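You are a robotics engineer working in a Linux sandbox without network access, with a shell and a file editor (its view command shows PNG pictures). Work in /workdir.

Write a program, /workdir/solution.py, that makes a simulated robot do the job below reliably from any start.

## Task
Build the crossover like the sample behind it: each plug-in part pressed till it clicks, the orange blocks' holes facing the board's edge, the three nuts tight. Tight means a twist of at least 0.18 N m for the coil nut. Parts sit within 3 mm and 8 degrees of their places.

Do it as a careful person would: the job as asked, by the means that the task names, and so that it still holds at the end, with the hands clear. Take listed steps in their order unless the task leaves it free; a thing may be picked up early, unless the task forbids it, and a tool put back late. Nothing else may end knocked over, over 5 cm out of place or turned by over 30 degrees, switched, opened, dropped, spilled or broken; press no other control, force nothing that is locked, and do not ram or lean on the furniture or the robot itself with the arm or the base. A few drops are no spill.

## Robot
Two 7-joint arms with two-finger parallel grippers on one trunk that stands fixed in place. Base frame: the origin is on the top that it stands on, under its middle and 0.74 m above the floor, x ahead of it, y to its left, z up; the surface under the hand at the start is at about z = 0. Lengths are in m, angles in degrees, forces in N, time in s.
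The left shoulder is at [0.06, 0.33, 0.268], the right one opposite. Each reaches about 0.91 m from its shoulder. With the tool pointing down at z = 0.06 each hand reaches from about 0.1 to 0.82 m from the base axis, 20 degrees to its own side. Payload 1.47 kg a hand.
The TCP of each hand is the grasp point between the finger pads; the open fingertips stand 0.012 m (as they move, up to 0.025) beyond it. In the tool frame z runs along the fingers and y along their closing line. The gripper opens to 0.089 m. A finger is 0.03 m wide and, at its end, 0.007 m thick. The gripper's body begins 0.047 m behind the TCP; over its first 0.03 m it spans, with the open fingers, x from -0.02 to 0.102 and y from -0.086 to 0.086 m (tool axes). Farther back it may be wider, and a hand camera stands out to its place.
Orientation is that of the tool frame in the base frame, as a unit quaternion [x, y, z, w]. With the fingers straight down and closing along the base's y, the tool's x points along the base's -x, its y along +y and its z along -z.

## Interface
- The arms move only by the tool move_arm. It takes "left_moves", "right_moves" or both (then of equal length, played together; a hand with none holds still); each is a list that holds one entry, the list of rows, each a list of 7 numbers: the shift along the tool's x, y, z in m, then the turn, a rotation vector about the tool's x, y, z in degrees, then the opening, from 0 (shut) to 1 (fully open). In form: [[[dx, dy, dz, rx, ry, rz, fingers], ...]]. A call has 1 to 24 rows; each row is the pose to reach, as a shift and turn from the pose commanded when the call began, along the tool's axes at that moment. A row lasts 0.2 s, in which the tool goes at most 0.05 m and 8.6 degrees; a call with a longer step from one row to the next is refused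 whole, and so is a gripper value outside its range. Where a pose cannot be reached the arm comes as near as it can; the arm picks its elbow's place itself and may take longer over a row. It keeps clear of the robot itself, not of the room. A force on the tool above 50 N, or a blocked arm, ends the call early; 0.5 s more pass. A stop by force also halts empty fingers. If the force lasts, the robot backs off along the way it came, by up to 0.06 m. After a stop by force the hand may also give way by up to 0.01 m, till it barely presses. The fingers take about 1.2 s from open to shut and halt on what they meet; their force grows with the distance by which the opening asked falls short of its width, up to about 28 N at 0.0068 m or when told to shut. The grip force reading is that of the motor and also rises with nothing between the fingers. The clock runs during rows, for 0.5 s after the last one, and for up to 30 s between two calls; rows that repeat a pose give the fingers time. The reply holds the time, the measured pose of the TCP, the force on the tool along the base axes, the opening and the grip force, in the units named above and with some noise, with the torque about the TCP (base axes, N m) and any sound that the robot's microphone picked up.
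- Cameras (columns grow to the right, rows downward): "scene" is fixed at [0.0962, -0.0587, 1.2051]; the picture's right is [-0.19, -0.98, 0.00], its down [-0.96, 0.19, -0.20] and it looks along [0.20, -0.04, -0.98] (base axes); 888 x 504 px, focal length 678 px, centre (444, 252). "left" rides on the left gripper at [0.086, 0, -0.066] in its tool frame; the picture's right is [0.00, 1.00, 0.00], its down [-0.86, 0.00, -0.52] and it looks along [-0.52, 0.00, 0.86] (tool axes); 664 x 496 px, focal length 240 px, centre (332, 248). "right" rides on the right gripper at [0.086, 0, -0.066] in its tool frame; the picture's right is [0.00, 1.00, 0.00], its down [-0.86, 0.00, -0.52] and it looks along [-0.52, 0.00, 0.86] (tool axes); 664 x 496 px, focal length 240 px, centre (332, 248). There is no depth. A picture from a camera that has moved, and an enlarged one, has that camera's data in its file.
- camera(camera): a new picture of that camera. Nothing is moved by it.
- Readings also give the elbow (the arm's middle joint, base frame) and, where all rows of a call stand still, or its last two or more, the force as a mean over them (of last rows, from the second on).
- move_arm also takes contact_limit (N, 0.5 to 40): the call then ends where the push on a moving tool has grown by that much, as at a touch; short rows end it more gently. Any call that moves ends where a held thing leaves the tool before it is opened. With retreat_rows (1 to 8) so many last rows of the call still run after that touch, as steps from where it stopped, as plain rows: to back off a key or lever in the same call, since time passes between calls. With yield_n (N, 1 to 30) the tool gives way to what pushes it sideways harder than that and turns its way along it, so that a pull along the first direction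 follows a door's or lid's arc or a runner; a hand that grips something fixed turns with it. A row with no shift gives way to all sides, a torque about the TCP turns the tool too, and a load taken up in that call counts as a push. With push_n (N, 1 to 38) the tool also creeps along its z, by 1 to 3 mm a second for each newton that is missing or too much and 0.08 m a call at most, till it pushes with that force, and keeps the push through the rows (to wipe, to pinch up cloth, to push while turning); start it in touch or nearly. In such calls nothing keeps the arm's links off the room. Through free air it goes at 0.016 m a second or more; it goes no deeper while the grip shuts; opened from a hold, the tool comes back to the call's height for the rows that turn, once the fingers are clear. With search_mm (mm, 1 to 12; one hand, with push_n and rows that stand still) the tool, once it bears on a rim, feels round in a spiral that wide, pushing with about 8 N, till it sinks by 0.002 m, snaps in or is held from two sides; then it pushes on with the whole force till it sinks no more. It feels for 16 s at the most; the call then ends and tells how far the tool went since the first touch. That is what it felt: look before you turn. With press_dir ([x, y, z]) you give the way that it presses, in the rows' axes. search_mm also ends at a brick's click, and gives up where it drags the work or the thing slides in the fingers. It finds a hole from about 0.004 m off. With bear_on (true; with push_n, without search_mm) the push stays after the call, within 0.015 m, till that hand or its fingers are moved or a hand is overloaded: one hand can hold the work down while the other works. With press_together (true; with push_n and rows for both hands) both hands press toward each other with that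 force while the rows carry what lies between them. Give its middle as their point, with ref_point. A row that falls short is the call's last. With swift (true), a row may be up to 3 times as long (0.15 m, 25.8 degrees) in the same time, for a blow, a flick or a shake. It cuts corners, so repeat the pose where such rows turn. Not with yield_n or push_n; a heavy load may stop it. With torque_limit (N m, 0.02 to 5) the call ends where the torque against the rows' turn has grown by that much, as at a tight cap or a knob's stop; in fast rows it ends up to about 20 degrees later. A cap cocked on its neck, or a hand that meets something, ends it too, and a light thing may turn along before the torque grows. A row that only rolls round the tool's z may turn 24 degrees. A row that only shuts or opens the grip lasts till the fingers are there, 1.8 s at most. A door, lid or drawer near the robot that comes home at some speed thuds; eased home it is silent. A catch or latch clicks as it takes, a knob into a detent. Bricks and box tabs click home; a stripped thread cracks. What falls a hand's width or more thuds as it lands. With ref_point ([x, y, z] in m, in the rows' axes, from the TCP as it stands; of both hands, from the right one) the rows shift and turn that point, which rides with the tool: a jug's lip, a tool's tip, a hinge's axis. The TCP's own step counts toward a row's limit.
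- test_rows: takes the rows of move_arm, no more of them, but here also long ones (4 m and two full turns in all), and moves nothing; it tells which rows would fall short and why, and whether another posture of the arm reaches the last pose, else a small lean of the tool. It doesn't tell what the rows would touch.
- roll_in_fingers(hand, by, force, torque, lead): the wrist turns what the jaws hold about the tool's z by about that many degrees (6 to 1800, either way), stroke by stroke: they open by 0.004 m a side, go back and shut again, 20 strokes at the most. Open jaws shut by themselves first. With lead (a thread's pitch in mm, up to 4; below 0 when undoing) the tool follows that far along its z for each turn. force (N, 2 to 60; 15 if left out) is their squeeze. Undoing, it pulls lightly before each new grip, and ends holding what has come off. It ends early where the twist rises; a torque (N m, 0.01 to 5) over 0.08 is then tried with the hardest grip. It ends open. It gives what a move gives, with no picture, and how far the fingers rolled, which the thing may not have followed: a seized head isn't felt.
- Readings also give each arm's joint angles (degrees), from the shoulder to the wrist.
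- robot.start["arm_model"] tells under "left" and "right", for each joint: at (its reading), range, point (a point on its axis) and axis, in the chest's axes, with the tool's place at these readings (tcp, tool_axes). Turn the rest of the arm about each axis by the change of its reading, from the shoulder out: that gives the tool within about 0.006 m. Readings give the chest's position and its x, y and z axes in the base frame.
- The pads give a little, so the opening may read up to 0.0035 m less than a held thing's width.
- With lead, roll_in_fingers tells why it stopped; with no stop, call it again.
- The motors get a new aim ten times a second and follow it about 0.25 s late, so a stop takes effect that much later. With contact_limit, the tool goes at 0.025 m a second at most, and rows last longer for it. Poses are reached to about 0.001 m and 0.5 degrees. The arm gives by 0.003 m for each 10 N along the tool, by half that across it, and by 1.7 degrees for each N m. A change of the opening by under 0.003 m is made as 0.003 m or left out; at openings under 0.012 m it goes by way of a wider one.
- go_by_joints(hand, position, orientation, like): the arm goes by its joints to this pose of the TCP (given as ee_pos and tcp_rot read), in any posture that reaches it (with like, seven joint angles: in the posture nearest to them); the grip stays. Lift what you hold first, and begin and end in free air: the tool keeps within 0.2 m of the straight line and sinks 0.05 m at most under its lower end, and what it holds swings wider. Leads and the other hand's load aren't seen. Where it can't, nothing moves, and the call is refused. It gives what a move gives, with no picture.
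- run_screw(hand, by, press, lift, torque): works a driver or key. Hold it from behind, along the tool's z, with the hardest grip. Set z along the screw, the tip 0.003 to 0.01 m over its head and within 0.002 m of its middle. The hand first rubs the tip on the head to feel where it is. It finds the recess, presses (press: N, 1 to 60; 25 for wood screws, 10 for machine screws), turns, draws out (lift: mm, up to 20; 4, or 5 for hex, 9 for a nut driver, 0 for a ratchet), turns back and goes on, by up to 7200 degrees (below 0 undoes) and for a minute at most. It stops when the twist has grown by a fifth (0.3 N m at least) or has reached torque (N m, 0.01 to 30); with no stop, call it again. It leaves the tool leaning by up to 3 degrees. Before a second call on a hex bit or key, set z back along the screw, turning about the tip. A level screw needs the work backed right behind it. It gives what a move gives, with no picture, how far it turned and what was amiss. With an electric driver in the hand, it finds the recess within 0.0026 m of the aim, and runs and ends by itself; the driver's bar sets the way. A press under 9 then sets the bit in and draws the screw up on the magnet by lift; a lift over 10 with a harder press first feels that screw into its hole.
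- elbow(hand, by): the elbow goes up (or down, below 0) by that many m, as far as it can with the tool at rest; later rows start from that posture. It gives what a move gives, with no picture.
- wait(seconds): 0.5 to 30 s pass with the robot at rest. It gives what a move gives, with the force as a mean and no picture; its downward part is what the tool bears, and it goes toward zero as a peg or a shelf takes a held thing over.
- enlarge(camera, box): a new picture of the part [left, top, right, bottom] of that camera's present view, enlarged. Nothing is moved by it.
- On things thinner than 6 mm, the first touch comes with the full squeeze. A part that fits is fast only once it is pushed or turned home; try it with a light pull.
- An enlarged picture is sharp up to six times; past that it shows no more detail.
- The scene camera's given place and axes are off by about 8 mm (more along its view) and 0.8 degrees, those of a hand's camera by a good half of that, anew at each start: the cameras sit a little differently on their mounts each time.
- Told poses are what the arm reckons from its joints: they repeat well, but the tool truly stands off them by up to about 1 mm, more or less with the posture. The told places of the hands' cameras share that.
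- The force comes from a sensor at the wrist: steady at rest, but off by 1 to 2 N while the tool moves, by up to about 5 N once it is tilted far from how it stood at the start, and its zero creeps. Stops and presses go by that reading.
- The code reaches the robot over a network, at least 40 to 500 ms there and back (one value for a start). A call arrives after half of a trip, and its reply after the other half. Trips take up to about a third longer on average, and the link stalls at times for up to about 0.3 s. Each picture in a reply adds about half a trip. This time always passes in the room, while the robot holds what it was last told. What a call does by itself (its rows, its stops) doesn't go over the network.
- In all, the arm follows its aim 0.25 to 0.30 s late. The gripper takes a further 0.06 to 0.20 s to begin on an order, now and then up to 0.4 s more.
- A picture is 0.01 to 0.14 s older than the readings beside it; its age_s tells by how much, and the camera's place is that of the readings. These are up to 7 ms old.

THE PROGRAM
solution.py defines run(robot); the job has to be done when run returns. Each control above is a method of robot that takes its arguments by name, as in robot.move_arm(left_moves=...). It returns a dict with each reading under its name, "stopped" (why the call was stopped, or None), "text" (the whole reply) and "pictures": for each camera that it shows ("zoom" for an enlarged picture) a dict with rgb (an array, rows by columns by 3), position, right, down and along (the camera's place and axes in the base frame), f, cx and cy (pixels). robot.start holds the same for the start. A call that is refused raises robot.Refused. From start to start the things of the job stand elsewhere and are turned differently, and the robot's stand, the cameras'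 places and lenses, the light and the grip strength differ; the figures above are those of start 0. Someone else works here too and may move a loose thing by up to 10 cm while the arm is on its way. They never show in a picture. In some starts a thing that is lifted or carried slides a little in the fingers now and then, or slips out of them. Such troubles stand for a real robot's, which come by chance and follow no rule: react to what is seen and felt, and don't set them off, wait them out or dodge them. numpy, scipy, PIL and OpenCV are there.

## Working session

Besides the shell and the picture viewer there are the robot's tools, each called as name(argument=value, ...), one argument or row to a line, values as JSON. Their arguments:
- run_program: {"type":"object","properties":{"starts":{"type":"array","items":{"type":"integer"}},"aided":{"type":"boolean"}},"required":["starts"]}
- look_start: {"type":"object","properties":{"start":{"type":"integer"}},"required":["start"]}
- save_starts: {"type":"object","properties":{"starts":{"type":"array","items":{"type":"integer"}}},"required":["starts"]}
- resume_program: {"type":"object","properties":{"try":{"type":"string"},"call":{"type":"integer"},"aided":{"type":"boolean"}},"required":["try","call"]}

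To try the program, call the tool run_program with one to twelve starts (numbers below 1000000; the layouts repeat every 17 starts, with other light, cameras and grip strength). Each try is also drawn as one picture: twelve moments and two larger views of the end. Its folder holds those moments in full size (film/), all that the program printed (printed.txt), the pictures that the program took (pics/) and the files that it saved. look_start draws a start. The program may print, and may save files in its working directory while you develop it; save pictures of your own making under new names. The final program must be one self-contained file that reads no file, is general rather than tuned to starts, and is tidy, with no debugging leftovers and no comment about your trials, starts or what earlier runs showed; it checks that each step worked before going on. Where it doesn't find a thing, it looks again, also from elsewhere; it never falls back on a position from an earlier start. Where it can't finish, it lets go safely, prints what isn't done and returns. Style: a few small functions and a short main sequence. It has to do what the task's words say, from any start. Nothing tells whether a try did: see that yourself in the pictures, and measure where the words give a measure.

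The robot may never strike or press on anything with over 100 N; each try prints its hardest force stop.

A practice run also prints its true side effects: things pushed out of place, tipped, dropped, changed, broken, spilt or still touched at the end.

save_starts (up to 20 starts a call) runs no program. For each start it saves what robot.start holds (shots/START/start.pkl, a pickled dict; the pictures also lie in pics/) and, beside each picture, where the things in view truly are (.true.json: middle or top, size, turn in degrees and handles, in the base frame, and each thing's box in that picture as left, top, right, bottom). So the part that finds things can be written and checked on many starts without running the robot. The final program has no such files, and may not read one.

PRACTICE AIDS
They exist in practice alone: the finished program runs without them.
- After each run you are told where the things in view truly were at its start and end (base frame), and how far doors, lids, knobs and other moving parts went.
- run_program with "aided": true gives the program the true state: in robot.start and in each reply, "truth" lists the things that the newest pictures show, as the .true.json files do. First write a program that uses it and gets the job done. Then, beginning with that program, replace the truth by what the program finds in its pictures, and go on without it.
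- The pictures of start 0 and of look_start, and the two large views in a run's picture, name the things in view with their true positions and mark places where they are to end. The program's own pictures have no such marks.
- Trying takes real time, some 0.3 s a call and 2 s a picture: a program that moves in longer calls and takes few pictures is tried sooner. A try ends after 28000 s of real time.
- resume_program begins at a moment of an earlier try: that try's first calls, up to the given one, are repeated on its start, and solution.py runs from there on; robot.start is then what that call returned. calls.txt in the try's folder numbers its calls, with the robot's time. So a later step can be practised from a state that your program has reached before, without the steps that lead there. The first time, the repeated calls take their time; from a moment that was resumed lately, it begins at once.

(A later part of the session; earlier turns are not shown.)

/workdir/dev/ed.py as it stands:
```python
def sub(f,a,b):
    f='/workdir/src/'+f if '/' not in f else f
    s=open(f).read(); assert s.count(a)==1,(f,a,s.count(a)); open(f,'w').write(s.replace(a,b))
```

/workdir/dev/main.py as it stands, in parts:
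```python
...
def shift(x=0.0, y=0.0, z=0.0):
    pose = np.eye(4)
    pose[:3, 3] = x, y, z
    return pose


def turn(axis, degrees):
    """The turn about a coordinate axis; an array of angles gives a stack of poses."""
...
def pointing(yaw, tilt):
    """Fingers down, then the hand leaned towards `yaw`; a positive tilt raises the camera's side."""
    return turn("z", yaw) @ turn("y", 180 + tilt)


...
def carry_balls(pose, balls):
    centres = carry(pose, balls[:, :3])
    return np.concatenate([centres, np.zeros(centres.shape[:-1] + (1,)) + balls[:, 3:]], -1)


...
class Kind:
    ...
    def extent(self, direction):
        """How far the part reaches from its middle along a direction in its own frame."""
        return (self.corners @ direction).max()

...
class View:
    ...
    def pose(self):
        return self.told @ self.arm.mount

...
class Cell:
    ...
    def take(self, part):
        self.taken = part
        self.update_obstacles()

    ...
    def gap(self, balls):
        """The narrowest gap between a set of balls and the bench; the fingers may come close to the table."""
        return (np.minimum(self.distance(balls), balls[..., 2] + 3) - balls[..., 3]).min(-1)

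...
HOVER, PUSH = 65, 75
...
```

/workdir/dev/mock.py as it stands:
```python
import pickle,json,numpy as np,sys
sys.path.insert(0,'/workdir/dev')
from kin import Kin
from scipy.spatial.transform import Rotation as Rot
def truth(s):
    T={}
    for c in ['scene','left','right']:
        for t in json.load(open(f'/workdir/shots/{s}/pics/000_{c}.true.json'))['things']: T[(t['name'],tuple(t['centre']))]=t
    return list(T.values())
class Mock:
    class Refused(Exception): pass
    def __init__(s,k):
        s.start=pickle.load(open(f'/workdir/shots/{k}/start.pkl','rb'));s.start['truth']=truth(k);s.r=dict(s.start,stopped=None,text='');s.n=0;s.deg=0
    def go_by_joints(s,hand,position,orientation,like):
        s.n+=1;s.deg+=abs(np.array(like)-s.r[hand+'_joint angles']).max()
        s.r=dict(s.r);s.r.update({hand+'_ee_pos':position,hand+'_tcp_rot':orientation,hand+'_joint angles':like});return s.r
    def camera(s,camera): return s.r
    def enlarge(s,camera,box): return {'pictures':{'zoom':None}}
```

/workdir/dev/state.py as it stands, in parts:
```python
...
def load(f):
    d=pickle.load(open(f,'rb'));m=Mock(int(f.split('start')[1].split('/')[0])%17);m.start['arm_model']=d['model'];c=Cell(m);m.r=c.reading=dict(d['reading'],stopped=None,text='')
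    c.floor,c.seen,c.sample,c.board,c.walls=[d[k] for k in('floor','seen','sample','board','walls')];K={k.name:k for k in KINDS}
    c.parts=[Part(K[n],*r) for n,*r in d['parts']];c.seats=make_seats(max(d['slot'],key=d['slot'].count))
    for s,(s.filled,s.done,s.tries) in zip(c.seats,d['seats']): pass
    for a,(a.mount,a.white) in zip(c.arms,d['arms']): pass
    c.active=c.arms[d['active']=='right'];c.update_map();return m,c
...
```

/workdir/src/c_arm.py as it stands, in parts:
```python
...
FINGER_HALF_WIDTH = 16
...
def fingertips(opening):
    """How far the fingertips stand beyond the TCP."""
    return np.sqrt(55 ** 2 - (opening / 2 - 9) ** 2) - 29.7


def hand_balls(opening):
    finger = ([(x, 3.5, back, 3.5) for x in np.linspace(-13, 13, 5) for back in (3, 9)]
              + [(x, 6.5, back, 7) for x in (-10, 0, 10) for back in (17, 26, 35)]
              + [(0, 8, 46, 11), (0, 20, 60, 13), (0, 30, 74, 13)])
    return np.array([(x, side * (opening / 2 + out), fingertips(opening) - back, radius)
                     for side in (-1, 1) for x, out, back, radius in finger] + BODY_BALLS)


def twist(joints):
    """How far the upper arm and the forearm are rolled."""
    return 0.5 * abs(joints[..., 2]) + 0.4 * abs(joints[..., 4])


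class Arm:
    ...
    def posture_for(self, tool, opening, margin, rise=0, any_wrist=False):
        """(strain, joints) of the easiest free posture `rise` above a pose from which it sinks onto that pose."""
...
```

run_program(
  starts=[14,31,46,18,27,22,23,40,28,38,39,43],
  aided=true,
)

```text
start 14: the program ran to its end; ended at 301 s after 216 calls; force stops 0; side effects: none; picture: runs/029_start14/film.png
truly, at the start (base frame, m): crossover board middle [0.247, -0.051, 0.026], turned -89.0 degrees; large coil middle [0.395, 0.363, 0.016], turned -160.0 degrees; medium coil middle [0.157, 0.161, 0.014], turned 45.0 degrees; small coil middle [0.411, 0.053, 0.011], turned 54.0 degrees; coil nut middle [0.378, 0.134, 0.009], turned -158.0 degrees; coil nut middle [0.36, 0.215, 0.009], turned -70.0 degrees; coil nut middle [0.444, 0.167, 0.009], turned -83.0 degrees; round capacitor middle [0.403, -0.109, 0.013], turned -16.0 degrees; round capacitor middle [0.196, -0.34, 0.013], turned 102.0 degrees; film capacitor middle [0.302, -0.519, 0.009], turned -30.0 degrees; film capacitor middle [0.324, -0.434, 0.007], turned 32.0 degrees; power resistor middle [0.077, -0.259, 0.006], turned 7.0 degrees; power resistor middle [0.068, -0.08, 0.006], turned -140.0 degrees; terminal block middle [0.107, -0.143, 0.008], turned 148.0 degrees; terminal block middle [0.242, -0.343, 0.011], turned -94.0 degrees; terminal block middle [0.322, -0.297, 0.011], turned -33.0 degrees
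truly, at the end (base frame, m): crossover board middle [0.247, -0.051, 0.026], turned -89.0 degrees; large coil middle [0.395, 0.363, 0.016], turned -160.0 degrees; medium coil middle [0.157, 0.161, 0.014], turned 45.0 degrees; small coil middle [0.411, 0.053, 0.011], turned 54.0 degrees; coil nut middle [0.378, 0.134, 0.009], turned -158.0 degrees; coil nut middle [0.36, 0.215, 0.009], turned -70.0 degrees; coil nut middle [0.444, 0.167, 0.009], turned -83.0 degrees; round capacitor middle [0.403, -0.109, 0.013], turned -16.0 degrees; round capacitor middle [0.196, -0.34, 0.013], turned 102.0 degrees; film capacitor middle [0.302, -0.519, 0.009], turned -30.0 degrees; film capacitor middle [0.324, -0.434, 0.007], turned 32.0 degrees; power resistor middle [0.077, -0.259, 0.006], turned 7.0 degrees; power resistor middle [0.068, -0.08, 0.006], turned -140.0 degrees; terminal block middle [0.107, -0.143, 0.008], turned 148.0 degrees; terminal block middle [0.242, -0.343, 0.011], turned -94.0 degrees; terminal block middle [0.322, -0.297, 0.011], turned -33.0 degrees
Not done: the power resistor

start 31: the program ran to its end; ended at 458 s after 298 calls; force stops 0; side effects: none; picture: runs/029_start31/film.png
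truly, at the start (base frame, m): crossover board middle [0.247, -0.051, 0.026], turned -89.0 degrees; large coil middle [0.395, 0.362, 0.016], turned -160.0 degrees; medium coil middle [0.157, 0.161, 0.014], turned 45.0 degrees; small coil middle [0.411, 0.053, 0.011], turned 54.0 degrees; coil nut middle [0.378, 0.134, 0.009], turned -158.0 degrees; coil nut middle [0.36, 0.215, 0.009], turned -70.0 degrees; coil nut middle [0.444, 0.167, 0.009], turned -83.0 degrees; round capacitor middle [0.403, -0.109, 0.013], turned -16.0 degrees; round capacitor middle [0.196, -0.34, 0.013], turned 102.0 degrees; film capacitor middle [0.302, -0.519, 0.009], turned -30.0 degrees; film capacitor middle [0.324, -0.434, 0.007], turned 32.0 degrees; power resistor middle [0.068, -0.08, 0.006], turned -140.0 degrees; terminal block middle [0.107, -0.143, 0.008], turned 148.0 degrees; terminal block middle [0.242, -0.343, 0.011], turned -94.0 degrees; terminal block middle [0.322, -0.297, 0.011], turned -33.0 degrees; level link middle [0.078, -0.421, 0.007], turned -40.0 degrees
truly, at the end (base frame, m): crossover board middle [0.247, -0.051, 0.026], turned -89.0 degrees; large coil middle [0.395, 0.362, 0.016], turned -160.0 degrees; medium coil middle [0.157, 0.161, 0.014], turned 45.0 degrees; small coil middle [0.411, 0.053, 0.011], turned 54.0 degrees; coil nut middle [0.378, 0.134, 0.009], turned -158.0 degrees; coil nut middle [0.36, 0.215, 0.009], turned -70.0 degrees; coil nut middle [0.444, 0.167, 0.009], turned -83.0 degrees; round capacitor middle [0.403, -0.109, 0.013], turned -16.0 degrees; round capacitor middle [0.196, -0.34, 0.013], turned 102.0 degrees; film capacitor middle [0.302, -0.519, 0.009], turned -30.0 degrees; film capacitor middle [0.324, -0.434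, 0.007], turned 32.0 degrees; power resistor middle [0.259, -0.162, 0.019], turned 91.0 degrees; power resistor middle [0.068, -0.08, 0.006], turned -140.0 degrees; terminal block middle [0.107, -0.143, 0.008], turned 148.0 degrees; terminal block middle [0.242, -0.343, 0.011], turned -94.0 degrees; terminal block middle [0.322, -0.297, 0.011], turned -33.0 degrees

start 46: the program ran to its end; ended at 660 s after 375 calls; force stops 0; side effects: none; picture: runs/029_start46/film.png
truly, at the start (base frame, m): crossover board middle [0.264, 0.021, 0.026], turned -86.0 degrees; large coil middle [0.188, 0.406, 0.016], turned -76.0 degrees; medium coil middle [0.615, 0.226, 0.014], turned -176.0 degrees; small coil middle [0.369, 0.271, 0.011], turned 74.0 degrees; coil nut middle [0.306, 0.298, 0.009], turned -125.0 degrees; coil nut middle [0.465, 0.226, 0.009], turned -75.0 degrees; coil nut middle [0.426, 0.39, 0.009], turned -34.0 degrees; round capacitor middle [0.193, -0.211, 0.013], turned 44.0 degrees; round capacitor middle [0.279, -0.449, 0.013], turned -53.0 degrees; film capacitor middle [0.416, -0.174, 0.009], turned -159.0 degrees; film capacitor middle [0.062, -0.248, 0.007], turned -31.0 degrees; power resistor middle [0.377, -0.339, 0.006], turned -139.0 degrees; power resistor middle [0.22, 0.221, 0.006], turned 149.0 degrees; terminal block middle [0.342, -0.169, 0.008], turned 119.0 degrees; terminal block middle [0.32, -0.223, 0.011], turned -120.0 degrees; terminal block middle [0.269, -0.337, 0.008], turned -50.0 degrees
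truly, at the end (base frame, m): crossover board middle [0.264, 0.021, 0.026], turned -86.0 degrees; large coil middle [0.188, 0.406, 0.016], turned -76.0 degrees; medium coil middle [0.615, 0.226, 0.014], turned -176.0 degrees; small coil middle [0.369, 0.271, 0.011], turned 74.0 degrees; coil nut middle [0.306, 0.298, 0.009], turned -125.0 degrees; coil nut middle [0.465, 0.226, 0.009], turned -75.0 degrees; coil nut middle [0.426, 0.39, 0.009], turned -34.0 degrees; round capacitor middle [0.193, -0.211, 0.013], turned 44.0 degrees; round capacitor middle [0.279, -0.449, 0.013], turned -53.0 degrees; film capacitor middle [0.416, -0.174, 0.009], turned -159.0 degrees; film capacitor middle [0.256, -0.025, 0.022], turned -86.0 degrees; power resistor middle [0.377, -0.339, 0.006], turned -139.0 degrees; power resistor middle [0.22, 0.221, 0.006], turned 149.0 degrees; terminal block middle [0.342, -0.169, 0.008], turned 119.0 degrees; terminal block middle [0.32, -0.223, 0.011], turned -120.0 degrees; terminal block middle [0.269, -0.337, 0.008], turned -50.0 degrees

start 18: the program ran to its end; ended at 396 s after 239 calls; force stops 0; side effects: none; picture: runs/029_start18/film.png
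truly, at the start (base frame, m): crossover board middle [0.3, -0.1, 0.026], turned -90.0 degrees; large coil middle [0.136, 0.165, 0.016], turned -169.0 degrees; medium coil middle [0.461, -0.064, 0.014], turned -72.0 degrees; small coil middle [0.141, -0.031, 0.011], turned 171.0 degrees; coil nut middle [0.472, 0.046, 0.009], turned 90.0 degrees; coil nut middle [0.304, 0.097, 0.009], turned -6.0 degrees; coil nut middle [0.349, 0.107, 0.009], turned -78.0 degrees; round capacitor middle [0.298, -0.514, 0.013], turned -31.0 degrees; round capacitor middle [0.334, -0.299, 0.013], turned -10.0 degrees; film capacitor middle [0.218, -0.431, 0.009], turned 170.0 degrees; film capacitor middle [0.145, -0.105, 0.007], turned 14.0 degrees; power resistor middle [0.144, -0.449, 0.006], turned -141.0 degrees; power resistor middle [0.494, 0.148, 0.006], turned -172.0 degrees; terminal block middle [0.226, -0.306, 0.011], turned -102.0 degrees; terminal block middle [0.434, -0.338, 0.011], turned -103.0 degrees; terminal block middle [0.271, -0.452, 0.008], turned -76.0 degrees
truly, at the end (base frame, m): crossover board middle [0.3, -0.1, 0.026], turned -90.0 degrees; large coil middle [0.136, 0.165, 0.016], turned -169.0 degrees; medium coil middle [0.461, -0.064, 0.014], turned -72.0 degrees; small coil middle [0.141, -0.031, 0.011], turned 171.0 degrees; coil nut middle [0.472, 0.046, 0.009], turned 90.0 degrees; coil nut middle [0.304, 0.097, 0.009], turned -6.0 degrees; coil nut middle [0.349, 0.107, 0.009], turned -78.0 degrees; round capacitor middle [0.298, -0.514, 0.013], turned -31.0 degrees; round capacitor middle [0.334, -0.299, 0.013], turned -10.0 degrees; film capacitor middle [0.218, -0.431, 0.009], turned 170.0 degrees; film capacitor middle [0.145,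 -0.106, 0.007], turned 14.0 degrees; power resistor middle [0.144, -0.449, 0.006], turned -141.0 degrees; power resistor middle [0.494, 0.148, 0.006], turned -172.0 degrees; terminal block middle [0.23, 0.022, 0.021], turned -90.0 degrees; terminal block middle [0.434, -0.338, 0.011], turned -103.0 degrees; terminal block middle [0.271, -0.452, 0.008], turned -76.0 degrees

start 27: the program ran to its end; ended at 499 s after 281 calls; force stops 0; side effects: none; picture: runs/029_start27/film.png
truly, at the start (base frame, m): crossover board middle [0.308, 0.036, 0.026], turned 97.0 degrees; large coil middle [0.189, 0.39, 0.016], turned -83.0 degrees; medium coil middle [0.09, 0.189, 0.014], turned 151.0 degrees; small coil middle [0.494, 0.458, 0.011], turned -163.0 degrees; coil nut middle [0.316, 0.281, 0.009], turned -7.0 degrees; coil nut middle [0.318, 0.356, 0.009], turned -122.0 degrees; coil nut middle [0.422, 0.302, 0.009], turned 41.0 degrees; round capacitor middle [0.574, -0.265, 0.013], turned -96.0 degrees; round capacitor middle [0.246, -0.237, 0.013], turned -85.0 degrees; film capacitor middle [0.129, -0.029, 0.009], turned 63.0 degrees; film capacitor middle [0.426, -0.357, 0.007], turned 23.0 degrees; power resistor middle [0.38, -0.285, 0.006], turned -33.0 degrees; power resistor middle [0.42, 0.361, 0.006], turned 5.0 degrees; terminal block middle [0.349, -0.159, 0.008], turned -58.0 degrees; terminal block middle [0.293, -0.341, 0.011], turned -32.0 degrees; sample crossover middle [0.579, -0.053, 0.082], turned -95.0 degrees
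truly, at the end (base frame, m): crossover board middle [0.308, 0.036, 0.026], turned 97.0 degrees; large coil middle [0.189, 0.39, 0.016], turned -83.0 degrees; medium coil middle [0.09, 0.189, 0.014], turned 151.0 degrees; small coil middle [0.494, 0.458, 0.011], turned -163.0 degrees; coil nut middle [0.316, 0.281, 0.009], turned -7.0 degrees; coil nut middle [0.318, 0.356, 0.009], turned -122.0 degrees; coil nut middle [0.422, 0.302, 0.009], turned 41.0 degrees; round capacitor middle [0.574, -0.265, 0.013], turned -96.0 degrees; round capacitor middle [0.246, -0.237, 0.013], turned -85.0 degrees; film capacitor middle [0.129, -0.029, 0.009], turned 63.0 degrees; film capacitor middle [0.426, -0.357, 0.007], turned 23.0 degrees; power resistor middle [0.38, -0.285, 0.006], turned -33.0 degrees; power resistor middle [0.42, 0.361, 0.006], turned 5.0 degrees; terminal block middle [0.393, -0.076, 0.021], turned 98.0 degrees; terminal block middle [0.349, -0.159, 0.008], turned -58.0 degrees; terminal block middle [0.293, -0.341, 0.011], turned -32.0 degrees

start 22: the program ran to its end; ended at 456 s after 266 calls; force stops 0; side effects: none; picture: runs/029_start22/film.png
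truly, at the start (base frame, m): crossover board middle [0.3, 0.3, 0.026], turned -90.0 degrees; large coil middle [0.61, 0.549, 0.016], turned 138.0 degrees; medium coil middle [0.324, 0.694, 0.014], turned 98.0 degrees; small coil middle [0.134, 0.52, 0.011], turned 130.0 degrees; coil nut middle [0.325, 0.498, 0.009], turned 120.0 degrees; coil nut middle [0.448, 0.545, 0.009], turned -58.0 degrees; coil nut middle [0.436, 0.759, 0.009], turned 164.0 degrees; round capacitor middle [0.37, -0.104, 0.013], turned 151.0 degrees; round capacitor middle [0.128, 0.233, 0.013], turned -74.0 degrees; film capacitor middle [0.519, -0.005, 0.009], turned 177.0 degrees; film capacitor middle [0.329, 0.1, 0.007], turned 5.0 degrees; power resistor middle [0.424, 0.017, 0.006], turned -162.0 degrees; power resistor middle [0.396, 0.627, 0.006], turned -132.0 degrees; terminal block middle [0.169, 0.076, 0.011], turned -103.0 degrees; terminal block middle [0.313, -0.011, 0.011], turned -103.0 degrees; terminal block middle [0.161, 0.002, 0.011], turned -103.0 degrees
truly, at the end (base frame, m): crossover board middle [0.3, 0.3, 0.026], turned -90.0 degrees; large coil middle [0.61, 0.549, 0.016], turned 138.0 degrees; medium coil middle [0.324, 0.694, 0.014], turned 98.0 degrees; small coil middle [0.355, 0.221, 0.021], turned 173.0 degrees; coil nut middle [0.325, 0.498, 0.009], turned 120.0 degrees; coil nut middle [0.448, 0.545, 0.009], turned -58.0 degrees; coil nut middle [0.436, 0.759, 0.009], turned 164.0 degrees; round capacitor middle [0.37, -0.104, 0.013], turned 151.0 degrees; round capacitor middle [0.128, 0.233, 0.013], turned -74.0 degrees; film capacitor middle [0.519, -0.005, 0.009], turned 177.0 degrees; film capacitor middle [0.329, 0.1, 0.007], turned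 5.0 degrees; power resistor middle [0.424, 0.017, 0.006], turned -162.0 degrees; power resistor middle [0.396, 0.627, 0.006], turned -132.0 degrees; terminal block middle [0.169, 0.076, 0.011], turned -103.0 degrees; terminal block middle [0.313, -0.011, 0.011], turned -103.0 degrees; terminal block middle [0.161, 0.002, 0.011], turned -103.0 degrees

start 23: the program ran to its end; ended at 594 s after 349 calls; force stops 0; side effects: none; picture: runs/029_start23/film.png
truly, at the start (base frame, m): crossover board middle [0.263, -0.093, 0.026], turned -170.0 degrees; large coil middle [0.603, 0.138, 0.016], turned 66.0 degrees; medium coil middle [0.332, 0.183, 0.014], turned 165.0 degrees; small coil middle [0.077, 0.206, 0.011], turned 13.0 degrees; coil nut middle [0.328, 0.093, 0.009], turned 51.0 degrees; coil nut middle [0.5, 0.146, 0.009], turned -129.0 degrees; coil nut middle [0.348, 0.271, 0.009], turned -86.0 degrees; round capacitor middle [0.372, -0.251, 0.013], turned 100.0 degrees; round capacitor middle [0.233, -0.253, 0.013], turned -15.0 degrees; film capacitor middle [0.44, -0.302, 0.009], turned -1.0 degrees; film capacitor middle [0.506, -0.384, 0.007], turned 64.0 degrees; power resistor middle [0.372, -0.539, 0.006], turned 15.0 degrees; power resistor middle [0.229, 0.143, 0.006], turned 172.0 degrees; terminal block middle [0.307, -0.262, 0.011], turned -122.0 degrees; terminal block middle [0.406, -0.393, 0.011], turned -114.0 degrees; terminal block middle [0.347, -0.349, 0.008], turned 142.0 degrees
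truly, at the end (base frame, m): crossover board middle [0.263, -0.093, 0.026], turned -170.0 degrees; large coil middle [0.603, 0.138, 0.016], turned 66.0 degrees; medium coil middle [0.332, 0.183, 0.014], turned 165.0 degrees; small coil middle [0.077, 0.206, 0.011], turned 13.0 degrees; coil nut middle [0.328, 0.093, 0.009], turned 51.0 degrees; coil nut middle [0.5, 0.146, 0.009], turned -129.0 degrees; coil nut middle [0.348, 0.271, 0.009], turned -86.0 degrees; round capacitor middle [0.372, -0.251, 0.013], turned 100.0 degrees; round capacitor middle [0.233, -0.253, 0.013], turned -15.0 degrees; film capacitor middle [0.272, -0.079, 0.025], turned 10.0 degrees; film capacitor middle [0.506, -0.384, 0.007], turned 64.0 degrees; power resistor middle [0.372, -0.539, 0.006], turned 15.0 degrees; power resistor middle [0.228, 0.151, 0.006], turned 179.0 degrees; terminal block middle [0.307, -0.262, 0.011], turned -122.0 degrees; terminal block middle [0.406, -0.393, 0.011], turned -114.0 degrees; terminal block middle [0.347, -0.349, 0.008], turned 142.0 degrees

start 40: the program ran to its end; ended at 457 s after 264 calls; force stops 0; side effects: none; picture: runs/029_start40/film.png
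truly, at the start (base frame, m): crossover board middle [0.263, -0.093, 0.026], turned -170.0 degrees; large coil middle [0.603, 0.138, 0.016], turned 66.0 degrees; medium coil middle [0.332, 0.183, 0.014], turned 165.0 degrees; small coil middle [0.077, 0.206, 0.011], turned 13.0 degrees; coil nut middle [0.328, 0.093, 0.009], turned 51.0 degrees; coil nut middle [0.5, 0.146, 0.009], turned -129.0 degrees; coil nut middle [0.348, 0.271, 0.009], turned -86.0 degrees; round capacitor middle [0.372, -0.251, 0.013], turned 100.0 degrees; round capacitor middle [0.233, -0.253, 0.013], turned -15.0 degrees; film capacitor middle [0.44, -0.302, 0.009], turned -1.0 degrees; film capacitor middle [0.506, -0.384, 0.007], turned 64.0 degrees; power resistor middle [0.372, -0.539, 0.006], turned 15.0 degrees; power resistor middle [0.229, 0.143, 0.006], turned 172.0 degrees; terminal block middle [0.307, -0.262, 0.011], turned -122.0 degrees; terminal block middle [0.406, -0.393, 0.011], turned -114.0 degrees; terminal block middle [0.347, -0.349, 0.008], turned 142.0 degrees
truly, at the end (base frame, m): crossover board middle [0.263, -0.093, 0.026], turned -170.0 degrees; large coil middle [0.603, 0.138, 0.016], turned 66.0 degrees; medium coil middle [0.332, 0.183, 0.014], turned 165.0 degrees; small coil middle [0.196, -0.161, 0.021], turned -45.0 degrees; coil nut middle [0.328, 0.093, 0.009], turned 51.0 degrees; coil nut middle [0.5, 0.146, 0.009], turned -129.0 degrees; coil nut middle [0.348, 0.271, 0.009], turned -86.0 degrees; round capacitor middle [0.372, -0.251, 0.013], turned 100.0 degrees; round capacitor middle [0.233, -0.253, 0.013], turned -15.0 degrees; film capacitor middle [0.44, -0.302, 0.009], turned -1.0 degrees; film capacitor middle [0.506, -0.384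, 0.007], turned 64.0 degrees; power resistor middle [0.372, -0.539, 0.006], turned 15.0 degrees; power resistor middle [0.229, 0.143, 0.006], turned 172.0 degrees; terminal block middle [0.307, -0.262, 0.011], turned -122.0 degrees; terminal block middle [0.406, -0.393, 0.011], turned -114.0 degrees; terminal block middle [0.347, -0.349, 0.008], turned 142.0 degrees

start 28: the program ran to its end; ended at 383 s after 244 calls; force stops 0; side effects: none; picture: runs/029_start28/film.png
truly, at the start (base frame, m): crossover board middle [0.26, -0.271, 0.026], turned -101.0 degrees; large coil middle [0.187, 0.077, 0.016], turned -79.0 degrees; medium coil middle [0.244, -0.028, 0.014], turned -161.0 degrees; small coil middle [0.514, -0.071, 0.011], turned -62.0 degrees; coil nut middle [0.414, -0.13, 0.009], turned -179.0 degrees; coil nut middle [0.477, -0.011, 0.009], turned -65.0 degrees; coil nut middle [0.557, 0.052, 0.009], turned -62.0 degrees; round capacitor middle [0.564, -0.631, 0.013], turned -33.0 degrees; round capacitor middle [0.397, -0.63, 0.013], turned 20.0 degrees; film capacitor middle [0.519, -0.516, 0.009], turned 145.0 degrees; film capacitor middle [0.384, -0.502, 0.007], turned -109.0 degrees; power resistor middle [0.494, -0.71, 0.006], turned 129.0 degrees; power resistor middle [0.118, -0.055, 0.006], turned -104.0 degrees; terminal block middle [0.343, -0.485, 0.011], turned -98.0 degrees; terminal block middle [0.418, -0.551, 0.011], turned -144.0 degrees; terminal block middle [0.145, -0.602, 0.008], turned 174.0 degrees
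truly, at the end (base frame, m): crossover board middle [0.26, -0.271, 0.026], turned -101.0 degrees; large coil middle [0.187, 0.077, 0.016], turned -79.0 degrees; medium coil middle [0.244, -0.028, 0.014], turned -161.0 degrees; small coil middle [0.514, -0.071, 0.011], turned -62.0 degrees; coil nut middle [0.414, -0.13, 0.009], turned -179.0 degrees; coil nut middle [0.477, -0.011, 0.009], turned -65.0 degrees; coil nut middle [0.557, 0.052, 0.009], turned -62.0 degrees; round capacitor middle [0.564, -0.631, 0.013], turned -33.0 degrees; round capacitor middle [0.298, -0.212, 0.031], turned 30.0 degrees; film capacitor middle [0.519, -0.516, 0.009], turned 145.0 degrees; film capacitor middle [0.384, -0.502, 0.007], turned -109.0 degrees; power resistor middle [0.494, -0.71, 0.006], turned 129.0 degrees; power resistor middle [0.118, -0.055, 0.006], turned -104.0 degrees; terminal block middle [0.343, -0.485, 0.011], turned -98.0 degrees; terminal block middle [0.418, -0.551, 0.011], turned -144.0 degrees; terminal block middle [0.145, -0.602, 0.008], turned 174.0 degrees
Not done: the round capacitor

start 38: the program ran to its end; ended at 672 s after 355 calls; force stops 0; side effects: none; picture: runs/029_start38/film.png
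truly, at the start (base frame, m): crossover board middle [0.273, -0.123, 0.026], turned -92.0 degrees; large coil middle [0.175, 0.216, 0.016], turned -42.0 degrees; medium coil middle [0.391, 0.361, 0.014], turned -5.0 degrees; small coil middle [0.222, 0.132, 0.011], turned 97.0 degrees; coil nut middle [0.35, 0.155, 0.009], turned -71.0 degrees; coil nut middle [0.417, 0.073, 0.009], turned -116.0 degrees; coil nut middle [0.373, 0.203, 0.009], turned 89.0 degrees; round capacitor middle [0.428, -0.078, 0.013], turned -44.0 degrees; round capacitor middle [0.409, -0.218, 0.013], turned -73.0 degrees; film capacitor middle [0.46, -0.15, 0.009], turned 84.0 degrees; film capacitor middle [0.32, -0.587, 0.007], turned -169.0 degrees; power resistor middle [0.142, -0.389, 0.006], turned -78.0 degrees; power resistor middle [0.428, 0.004, 0.006], turned -120.0 degrees; terminal block middle [0.208, -0.323, 0.011], turned -66.0 degrees; terminal block middle [0.295, -0.374, 0.008], turned -150.0 degrees; terminal block middle [0.191, -0.367, 0.008], turned 81.0 degrees
truly, at the end (base frame, m): crossover board middle [0.273, -0.123, 0.026], turned -92.0 degrees; large coil middle [0.175, 0.216, 0.016], turned -42.0 degrees; medium coil middle [0.391, 0.361, 0.014], turned -5.0 degrees; small coil middle [0.222, 0.132, 0.011], turned 97.0 degrees; coil nut middle [0.35, 0.155, 0.009], turned -71.0 degrees; coil nut middle [0.417, 0.073, 0.009], turned -116.0 degrees; coil nut middle [0.373, 0.203, 0.009], turned 89.0 degrees; round capacitor middle [0.428, -0.078, 0.013], turned -44.0 degrees; round capacitor middle [0.409, -0.218, 0.013], turned -73.0 degrees; film capacitor middle [0.46, -0.15, 0.009], turned 84.0 degrees; film capacitor middle [0.32, -0.587, 0.007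], turned -169.0 degrees; power resistor middle [0.142, -0.389, 0.006], turned -78.0 degrees; power resistor middle [0.28, -0.236, 0.019], turned -91.0 degrees; terminal block middle [0.208, -0.323, 0.011], turned -66.0 degrees; terminal block middle [0.295, -0.374, 0.008], turned -150.0 degrees; terminal block middle [0.191, -0.367, 0.008], turned 81.0 degrees

start 39: the program ran to its end; ended at 750 s after 485 calls; force stops 0; side effects: none; picture: runs/029_start39/film.png
truly, at the start (base frame, m): crossover board middle [0.3, 0.3, 0.026], turned -90.0 degrees; large coil middle [0.61, 0.549, 0.016], turned 138.0 degrees; medium coil middle [0.324, 0.694, 0.014], turned 98.0 degrees; small coil middle [0.134, 0.52, 0.011], turned 130.0 degrees; coil nut middle [0.325, 0.498, 0.009], turned 120.0 degrees; coil nut middle [0.448, 0.545, 0.009], turned -58.0 degrees; coil nut middle [0.436, 0.759, 0.009], turned 164.0 degrees; round capacitor middle [0.37, -0.104, 0.013], turned 151.0 degrees; round capacitor middle [0.128, 0.233, 0.013], turned -74.0 degrees; film capacitor middle [0.519, -0.005, 0.009], turned 177.0 degrees; film capacitor middle [0.329, 0.1, 0.007], turned 5.0 degrees; power resistor middle [0.424, 0.017, 0.006], turned -162.0 degrees; power resistor middle [0.396, 0.627, 0.006], turned -132.0 degrees; terminal block middle [0.169, 0.076, 0.011], turned -103.0 degrees; terminal block middle [0.313, -0.011, 0.011], turned -103.0 degrees; terminal block middle [0.161, 0.002, 0.011], turned -103.0 degrees
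truly, at the end (base frame, m): crossover board middle [0.3, 0.299, 0.026], turned -90.0 degrees; small coil middle [0.134, 0.52, 0.011], turned 130.0 degrees; coil nut middle [0.325, 0.498, 0.009], turned 120.0 degrees; coil nut middle [0.448, 0.545, 0.009], turned -58.0 degrees; coil nut middle [0.436, 0.759, 0.009], turned 164.0 degrees; round capacitor middle [0.37, -0.104, 0.013], turned 151.0 degrees; round capacitor middle [0.128, 0.233, 0.013], turned -74.0 degrees; film capacitor middle [0.519, -0.005, 0.009], turned 177.0 degrees; film capacitor middle [0.329, 0.1, 0.007], turned 5.0 degrees; power resistor middle [0.424, 0.017, 0.006], turned -162.0 degrees; power resistor middle [0.396, 0.627, 0.006], turned -132.0 degrees; terminal block middle [0.169, 0.076, 0.011], turned -103.0 degrees; terminal block middle [0.313, -0.011, 0.011], turned -103.0 degrees; terminal block middle [0.161, 0.002, 0.011], turned -103.0 degrees; level link middle [0.232, 0.257, 0.02], turned -88.0 degrees

start 43: the program ran to its end; ended at 570 s after 310 calls; force stops 0; side effects: none; picture: runs/029_start43/film.png
truly, at the start (base frame, m): crossover board middle [0.3, -0.1, 0.026], turned -90.0 degrees; large coil middle [0.136, -0.107, 0.016], turned 165.0 degrees; medium coil middle [0.397, 0.337, 0.014], turned -66.0 degrees; small coil middle [0.159, 0.214, 0.011], turned 161.0 degrees; coil nut middle [0.339, 0.139, 0.009], turned -18.0 degrees; coil nut middle [0.291, 0.102, 0.009], turned 73.0 degrees; coil nut middle [0.46, 0.088, 0.009], turned 10.0 degrees; round capacitor middle [0.428, -0.507, 0.013], turned 157.0 degrees; round capacitor middle [0.448, -0.078, 0.013], turned -24.0 degrees; film capacitor middle [0.411, -0.316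, 0.009], turned 123.0 degrees; film capacitor middle [0.359, -0.531, 0.007], turned -57.0 degrees; power resistor middle [0.411, -0.424, 0.006], turned -58.0 degrees; power resistor middle [0.188, 0.101, 0.006], turned -156.0 degrees; terminal block middle [0.256, -0.323, 0.011], turned -110.0 degrees; terminal block middle [0.358, -0.341, 0.011], turned -102.0 degrees; terminal block middle [0.274, -0.47, 0.008], turned -69.0 degrees
truly, at the end (base frame, m): crossover board middle [0.3, -0.1, 0.026], turned -90.0 degrees; large coil middle [0.355, 0.002, 0.026], turned -141.0 degrees; medium coil middle [0.397, 0.337, 0.014], turned -66.0 degrees; small coil middle [0.159, 0.214, 0.011], turned 161.0 degrees; coil nut middle [0.339, 0.139, 0.009], turned -18.0 degrees; coil nut middle [0.355, 0.002, 0.05], turned 154.0 degrees; coil nut middle [0.46, 0.088, 0.009], turned 10.0 degrees; round capacitor middle [0.428, -0.507, 0.013], turned 157.0 degrees; round capacitor middle [0.448, -0.078, 0.013], turned -24.0 degrees; film capacitor middle [0.411, -0.316, 0.009], turned 123.0 degrees; film capacitor middle [0.359, -0.531, 0.007], turned -57.0 degrees; power resistor middle [0.411, -0.424, 0.006], turned -58.0 degrees; power resistor middle [0.188, 0.101, 0.006], turned -156.0 degrees; terminal block middle [0.256, -0.323, 0.011], turned -110.0 degrees; terminal block middle [0.358, -0.341, 0.011], turned -102.0 degrees; terminal block middle [0.274, -0.47, 0.008], turned -69.0 degrees
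```

```bash
cd /workdir
for s in 14 31 46; do echo "#### $s"; grep  "NEAR\|PUSHED\|TROUBLE\|FITTED\|SLIP\|REFUSED\|inspected\| plan \|move_arm.* 10 " runs/029_start$s/log.txt | sed 's/array//g' | cut -c1-150 | head -22; done; echo; grep  "DROP\|FALLEN\|RESCUED\|TROUBLE\|FITTED\|SLIP\|REFUSED" runs/029_start28/log.txt | sed 's/array//g' | cut -c1-150 | head -12
```

```text
#### 14
[64 102s 102r] NEAR power resistor [  71.6 -268.8]
[74 120s 120r] TROUBLE none
[83 131s 135r] TROUBLE none
[94 147s 155r] TROUBLE none
[107 164s 174r] TROUBLE none
[119 177s 185r] TROUBLE none
[134 197s 202r] TROUBLE none
[145 212s 213r] TROUBLE none
[160 229s 226r] TROUBLE none
[177 249s 243r] TROUBLE none
[192 268s 256r] TROUBLE none
[203 280s 265r] TROUBLE none
[215 297s 282r] TROUBLE none
#### 31
[67 112s 116r] NEAR power resistor [  72.5 -260.7]
[72 120s 129r] inspected [  76.4 -259.5    6. ] x7.1 top[ 0.1 -1.   0. ] flips 1 [('power res', ([ 0.6,  0.5, -0. ]), 7.0, 90)]
[72 120s 129r] plan none 0.1s
[72 120s 129r] TROUBLE found no way to bring the power resistor to its place
[77 126s 160r] TROUBLE found no free way for the arm
[86 142s 175r] inspected [  76.7 -259.4    6. ] x6.6 top[ 0.1 -1.  -0. ] flips 1 [('power res', ([ 0.3,  0.4, -0. ]), 7.0, 90)]
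[86 142s 175r] plan none 0.1s
[95 164s 189r]   PUSHED [  76.7 -259.4    6. ] [([  11.7, -221.9])]
[95 164s 189r] TROUBLE found no way to bring the power resistor to its place
[108 184s 206r] REFUSED go_by_joints it found no way there; nothing moved {'position': [-0.06, -0.33, 0.1], 'like': [-86.26, 69.38, -102.12, 156.73, 4
[109 185s 207r] REFUSED go_by_joints it found no way there; nothing moved {'position': [-0.06, -0.33, 0.1], 'like': [-86.26, 69.38, -102.12, 156.73, 4
[110 186s 208r] REFUSED go_by_joints it found no way there; nothing moved {'position': [-0.06, -0.33, 0.1], 'like': [-86.26, 69.38, -102.12, 156.73, 4
[113 190s 210r] REFUSED go_by_joints it found no way there; nothing moved {'position': [-0.06, -0.33, 0.1], 'like': [-86.26, 69.38, -102.12, 156.73, 4
[136 222s 239r] REFUSED go_by_joints it found no way there; nothing moved {'position': [0.16, -0.22, 0.17], 'like': [129.02, 82.35, -130.9, 160.08, 44
[136 222s 239r] REFUSED go_by_joints it found no way there; nothing moved {'position': [0.16, -0.17, 0.2], 'like': [127.33, 70.22, -125.86, 152.59, 46
[136 222s 239r] REFUSED go_by_joints it found no way there; nothing moved {'position': [0.16, -0.18, 0.19], 'like': [127.39, 73.1, -122.71, 150.33, 45
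[137 223s 240r] REFUSED go_by_joints it found no way there; nothing moved {'position': [0.16, -0.18, 0.19], 'like': [127.39, 73.1, -122.71, 150.33, 45
[139 226s 242r] REFUSED go_by_joints it found no way there; nothing moved {'position': [0.18, -0.26, 0.17], 'like': [137.6, 103.23, -127.76, 160.76, 4
[139 226s 242r] REFUSED go_by_joints it found no way there; nothing moved {'position': [0.15, -0.24, 0.16], 'like': [137.64, 95.46, -126.33, 161.04, 4
[140 227s 243r] REFUSED go_by_joints it found no way there; nothing moved {'position': [0.14, -0.24, 0.17], 'like': [138.16, 95.22, -128.65, 160.71, 3
[140 227s 243r] TROUBLE the arm refused every way
[158 251s 265r] TROUBLE found no power resistor where one seemed to be
#### 46
[77 150s 160r] NEAR red film capacitor [  61.4 -247. ]
[86 165s 168r] REFUSED go_by_joints it found no way there; nothing moved {'position': [0.17, -0.23, 0.17], 'like': [138.76, 97.87, -129.84, 160.74, 43
[87 167s 169r] REFUSED go_by_joints it found no way there; nothing moved {'position': [0.17, -0.23, 0.17], 'like': [138.76, 97.87, -129.84, 160.74, 43
[88 168s 170r] REFUSED go_by_joints it found no way there; nothing moved {'position': [0.17, -0.23, 0.17], 'like': [138.76, 97.87, -129.84, 160.74, 43
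[89 170s 170r] REFUSED go_by_joints it found no way there; nothing moved {'position': [0.17, -0.23, 0.17], 'like': [138.76, 97.87, -129.84, 160.74, 43
[90 171s 171r] REFUSED go_by_joints it found no way there; nothing moved {'position': [0.17, -0.22, 0.17], 'like': [138.13, 93.42, -130.99, 159.06, 44
[90 171s 171r] REFUSED go_by_joints it found no way there; nothing moved {'position': [0.17, -0.22, 0.17], 'like': [138.13, 93.42, -130.99, 159.06, 44
[90 171s 171r] TROUBLE the arm refused every way
[90 171s 174r] REFUSED go_by_joints it found no way there; nothing moved {'position': [0.16, -0.22, 0.17], 'like': [137.62, 93.57, -128.6, 159.36, 45.
[99 186s 188r] inspected [  61.3 -246.5    7. ] x-30.6 top[-0.5 -0.9 -0. ] flips 1 [('film capa', ([ 0.7, -1.5, -0. ]), -31.0, 90)]
[99 186s 188r] plan none 0.1s
[99 186s 188r] TROUBLE found no way to bring the red film capacitor to its place
[104 194s 199r] inspected [  61.4 -246.6    7. ] x-30.8 top[-0.5 -0.9 -0. ] flips 1 [('film capa', ([ 0.6, -1.4, -0. ]), -31.0, 90)]
[104 194s 199r] plan none 0.1s
[109 213s 210r]   PUSHED [  61.4 -246.6    7. ] [([  -3.5, -209.1])]
[109 213s 210r] TROUBLE found no way to bring the red film capacitor to its place
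[134 252s 240r] inspected [  -1.1 -211.7    7. ] x-27.0 top[-0.5 -0.9 -0. ] flips 1 [('film capa', ([ 0.1, -1.3, -0. ]), -27.0, 90)]
[134 252s 243r] plan 1.2s right SHIFT tilt 60 w 25/41 to [440. -60.] q [ 42. -34. 101. 148.  10.  86. 147.] [ 57.  39.   0.  96. -42.  92. 147.]
[155 286s 274r] TROUBLE found no free way for the arm
[161 304s 289r] REFUSED go_by_joints it found no way there; nothing moved {'position': [-0.13, 0.09, 0.25], 'like': [33.57, -25.32, 80.76, 117.82, 3.8
[161 304s 289r] REFUSED go_by_joints it found no way there; nothing moved {'position': [-0.14, 0.0, 0.23], 'like': [41.88, -29.78, 80.32, 120.4, 5.56,
[162 308s 292r] REFUSED go_by_joints it found no way there; nothing moved {'position': [-0.23, 0.13, 0.74], 'like': [42.0, -30.75, 59.72, 80.99, -3.51

[109 170s 180r] DROP round capacitor [ 297.4 -214.   128.2]
[111 173s 182r] TROUBLE dropped on purpose
[117 180s 188r]   FALLEN round capacitor None []
[129 199s 212r] TROUBLE none
[132 204s 218r]   FALLEN round capacitor None []
[144 224s 239r] TROUBLE none
[147 228s 244r]   FALLEN round capacitor None []
[159 248s 267r] TROUBLE none
[162 252s 272r]   FALLEN round capacitor None []
[174 273s 294r] TROUBLE none
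[180 281s 301r]   FALLEN round capacitor None []
[192 299s 320r] TROUBLE none
```

```bash
cd /workdir && grep -n "snap" runs/029_start28/log.txt | cut -c1-200; cat > dev/t37.py <<'EOF'
from state import *
for f in (sorted(glob.glob('runs/029_start31/s0*.pkl'))[1],sorted(glob.glob('runs/029_start46/s0*.pkl'))[1]):
    m,c=load(f);part=min(c.parts,key=lambda p:norm(p.pose[:2,3]-[60,-330]));c.take(part);print(part.kind.name,part.pose[:3,3])
    foot=part.pose[:3,3]*[1,1,0]
    for tilt in (50,40,32):
      for ang in range(-60,61,15):
        way=turn('z',ang);out=[]
        for aside in (1,4,7,10):
            behind = part.kind.extent(-way[:3, 0] @ part.pose[:3, :3]) + FINGER_HALF_WIDTH + 4
            for side, yaw in product((1, -1), (0, 180)):
                tips = shift(*foot) @ way @ shift(-behind, side * aside, 8) @ turn("x", -tilt * side)
                tool, aloft = tips @ pointing(yaw, 0) @ shift(z=-fingertips(0)), way[:3, :3] @ [0, 45 * side, HOVER]
                path = np.array([shift(*gone * way[:3, 0]) @ tool for gone in np.linspace(0, PUSH, 7)])
                if c.gap(carry_balls(path, hand_balls(0))).min() > 0:
                    for arm in c.arms:
                        ends = [arm.posture_for(pose, 0, 0) for pose in (shift(*aloft) @ tool, tool, path[-1])]
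                        out.append(f"{aside}{arm.name[0]}{yaw}:"+''.join('-' if e is None else '+' for e in ends)+(f"({np.ptp([j for _,j in ends],axis=0).max():.0f},tw{twist(ends[0][1]):.0f})" if all(ends) else ''))
        o=[x for x in out if '+++' in x]
        if out: print(tilt,ang,len(out),o[:4])
EOF
python dev/t37.py
```

```text
power resistor [ 106.9 -335.4    9.5]
red film capacitor [  61.3 -246.5    7. ]
50 -30 16 ['1l0:+++(51,tw48)', '1r0:+++(54,tw23)', '1l180:+++(47,tw48)', '1r180:+++(54,tw23)']
50 -15 16 []
50 0 16 []
50 15 16 []
50 30 12 []
40 -30 12 ['4l0:+++(28,tw81)', '4r0:+++(179,tw5)', '4l180:+++(48,tw87)', '4r180:+++(182,tw5)']
40 -15 16 ['1l0:+++(256,tw81)', '1r0:+++(87,tw5)', '1r180:+++(89,tw5)', '4l0:+++(260,tw81)']
40 0 16 []
40 15 16 []
40 30 12 ['4r0:+++(96,tw2)', '4r180:+++(98,tw2)', '7r0:+++(99,tw2)', '7r180:+++(99,tw2)']
32 -30 12 ['4l0:+++(33,tw55)', '4l180:+++(174,tw55)', '7l0:+++(33,tw55)', '7l180:+++(166,tw55)']
32 -15 16 ['1l0:+++(27,tw67)', '1l180:+++(40,tw67)', '4l0:+++(29,tw66)', '4l180:+++(41,tw66)']
32 0 16 ['4r0:+++(132,tw3)', '4r180:+++(132,tw3)', '7r0:+++(132,tw3)', '7r180:+++(132,tw3)']
32 15 16 ['7r0:+++(132,tw2)', '7r180:+++(132,tw2)', '10r0:+++(131,tw2)', '10r180:+++(131,tw2)']
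32 30 12 ['4l0:+++(69,tw82)']
```

```bash
cd /workdir && grep -A4 "DROP" runs/029_start28/log.txt | cut -c1-200; sed -i 's/norm(p.pose\[:2,3\]-\[60,-330\]))/norm(p.pose[:2,3]-[70,-255]))/; s/range(-60,61,15)/range(-45,31,15)/' dev/t37.py; python dev/t37.py | head -16; grep -v "likely\|seat \[\|REFUSED" runs/029_start31/log.txt | sed 's/array//g' | cut -c1-190 | sed -n 14,34p
```

```text
[109 170s 180r] DROP round capacitor [ 297.4 -214.   128.2]
[110 172s 181r]    . move_arm right  [ 297.5 -213.7  128. ] F [-0.3, 0.0, -0.1] w69.7 j7 -70 ['heard: thud']
[111 173s 182r] TROUBLE dropped on purpose
[117 180s 188r]   FALLEN round capacitor None []
[117 180s 188r] == fill round capacitor [-122.  -12.] try 4
power resistor [  76.4 -259.5    6. ]
50 -30 8 ['7l0:+++(41,tw46)', '7r0:+++(25,tw6)', '7l180:+++(41,tw46)', '7r180:+++(25,tw6)']
50 -15 12 []
50 0 12 []
50 15 4 []
40 -30 8 ['7l0:+++(219,tw77)', '7r0:+++(181,tw9)', '7l180:+++(201,tw77)', '7r180:+++(82,tw9)']
40 -15 12 ['4l0:+++(252,tw79)', '4r0:+++(93,tw3)', '4l180:+++(241,tw84)', '4r180:+++(94,tw3)']
40 0 12 []
32 -30 8 ['7l0:+++(33,tw54)', '7l180:+++(176,tw34)', '10l0:+++(33,tw54)', '10l180:+++(175,tw30)']
32 -15 12 ['4l0:+++(32,tw65)', '4l180:+++(32,tw65)', '7l0:+++(33,tw64)', '7l180:+++(33,tw64)']
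32 0 8 ['7l0:+++(32,tw76)', '7l180:+++(27,tw82)', '10l0:+++(40,tw77)']
red film capacitor [  61.3 -246.5    7. ]
50 -30 16 ['1l0:+++(51,tw48)', '1r0:+++(54,tw23)', '1l180:+++(47,tw48)', '1r180:+++(54,tw23)']
50 -15 16 []
50 0 16 []
50 15 16 []
[95 164s 189r] TROUBLE found no way to bring the power resistor to its place
[118 195s 216r] == fill power resistor [112.  10.] try 2
[140 227s 243r] TROUBLE the arm refused every way
[158 251s 265r] TROUBLE found no power resistor where one seemed to be
[158 251s 265r] == fill power resistor [112.  10.] try 3
[176 277s 292r] inspected [  26.2 -237.1    6. ] x65.7 top[ 0.9 -0.4  0. ] flips 1 [('power res', ([ 0.8,  0.1, -0. ]), 66.0, 90)]
[176 277s 293r] plan none 0.4s
[176 277s 293r] TROUBLE found no way to bring the power resistor to its place
[176 277s 293r] == fill power resistor [112.  10.] try 4
[183 287s 298r] TROUBLE the arm refused every way
[188 292s 306r] inspected [  26.4 -236.8    6. ] x65.7 top[ 0.9 -0.4  0. ] flips 1 [('power res', ([ 0.6, -0.2, -0. ]), 66.0, 90)]
[188 292s 308r] plan none 0.5s
[193 308s 320r]   PUSHED [  26.4 -236.8    6. ] [([  79.5, -183.8])]
[193 308s 320r] TROUBLE found no way to bring the power resistor to its place
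[196 312s 323r] == fill power resistor [112.  10.] try 5
[210 334s 342r] inspected [  70.2 -199.5    6. ] x76.0 top[ 1.  -0.2  0. ] flips 1 [('power res', ([ 0.8,  0.5, -0. ]), 76.0, 90)]
[210 334s 343r] plan 0.7s right SHIFT tilt 30 w 19/35 to [ 400. -260.] q [ 31. -44.  54. 164.  30.  81. -24.] [  6. -12.  -8. 157.  48.  39.  63.]
[225 364s 363r] == fill power resistor [112.  10.] try 5
[230 370s 370r] inspected [ 398.4 -260.8    6. ] x-104.1 top[-1.   0.2 -0. ] flips 1 [('power res', ([ 0.6, -0.2, -0. ]), -104.0, 90)]
[230 370s 370r] plan 0.4s left FLIP tilt 60 w 48/64 to [ 400. -260.] q [ -51.   42.  -28.  101.  102.   61. -129.] [-72.  58.   1.  53.  29.  77.  69.]
[250 408s 394r] == fill power resistor [112.  10.] try 5
```

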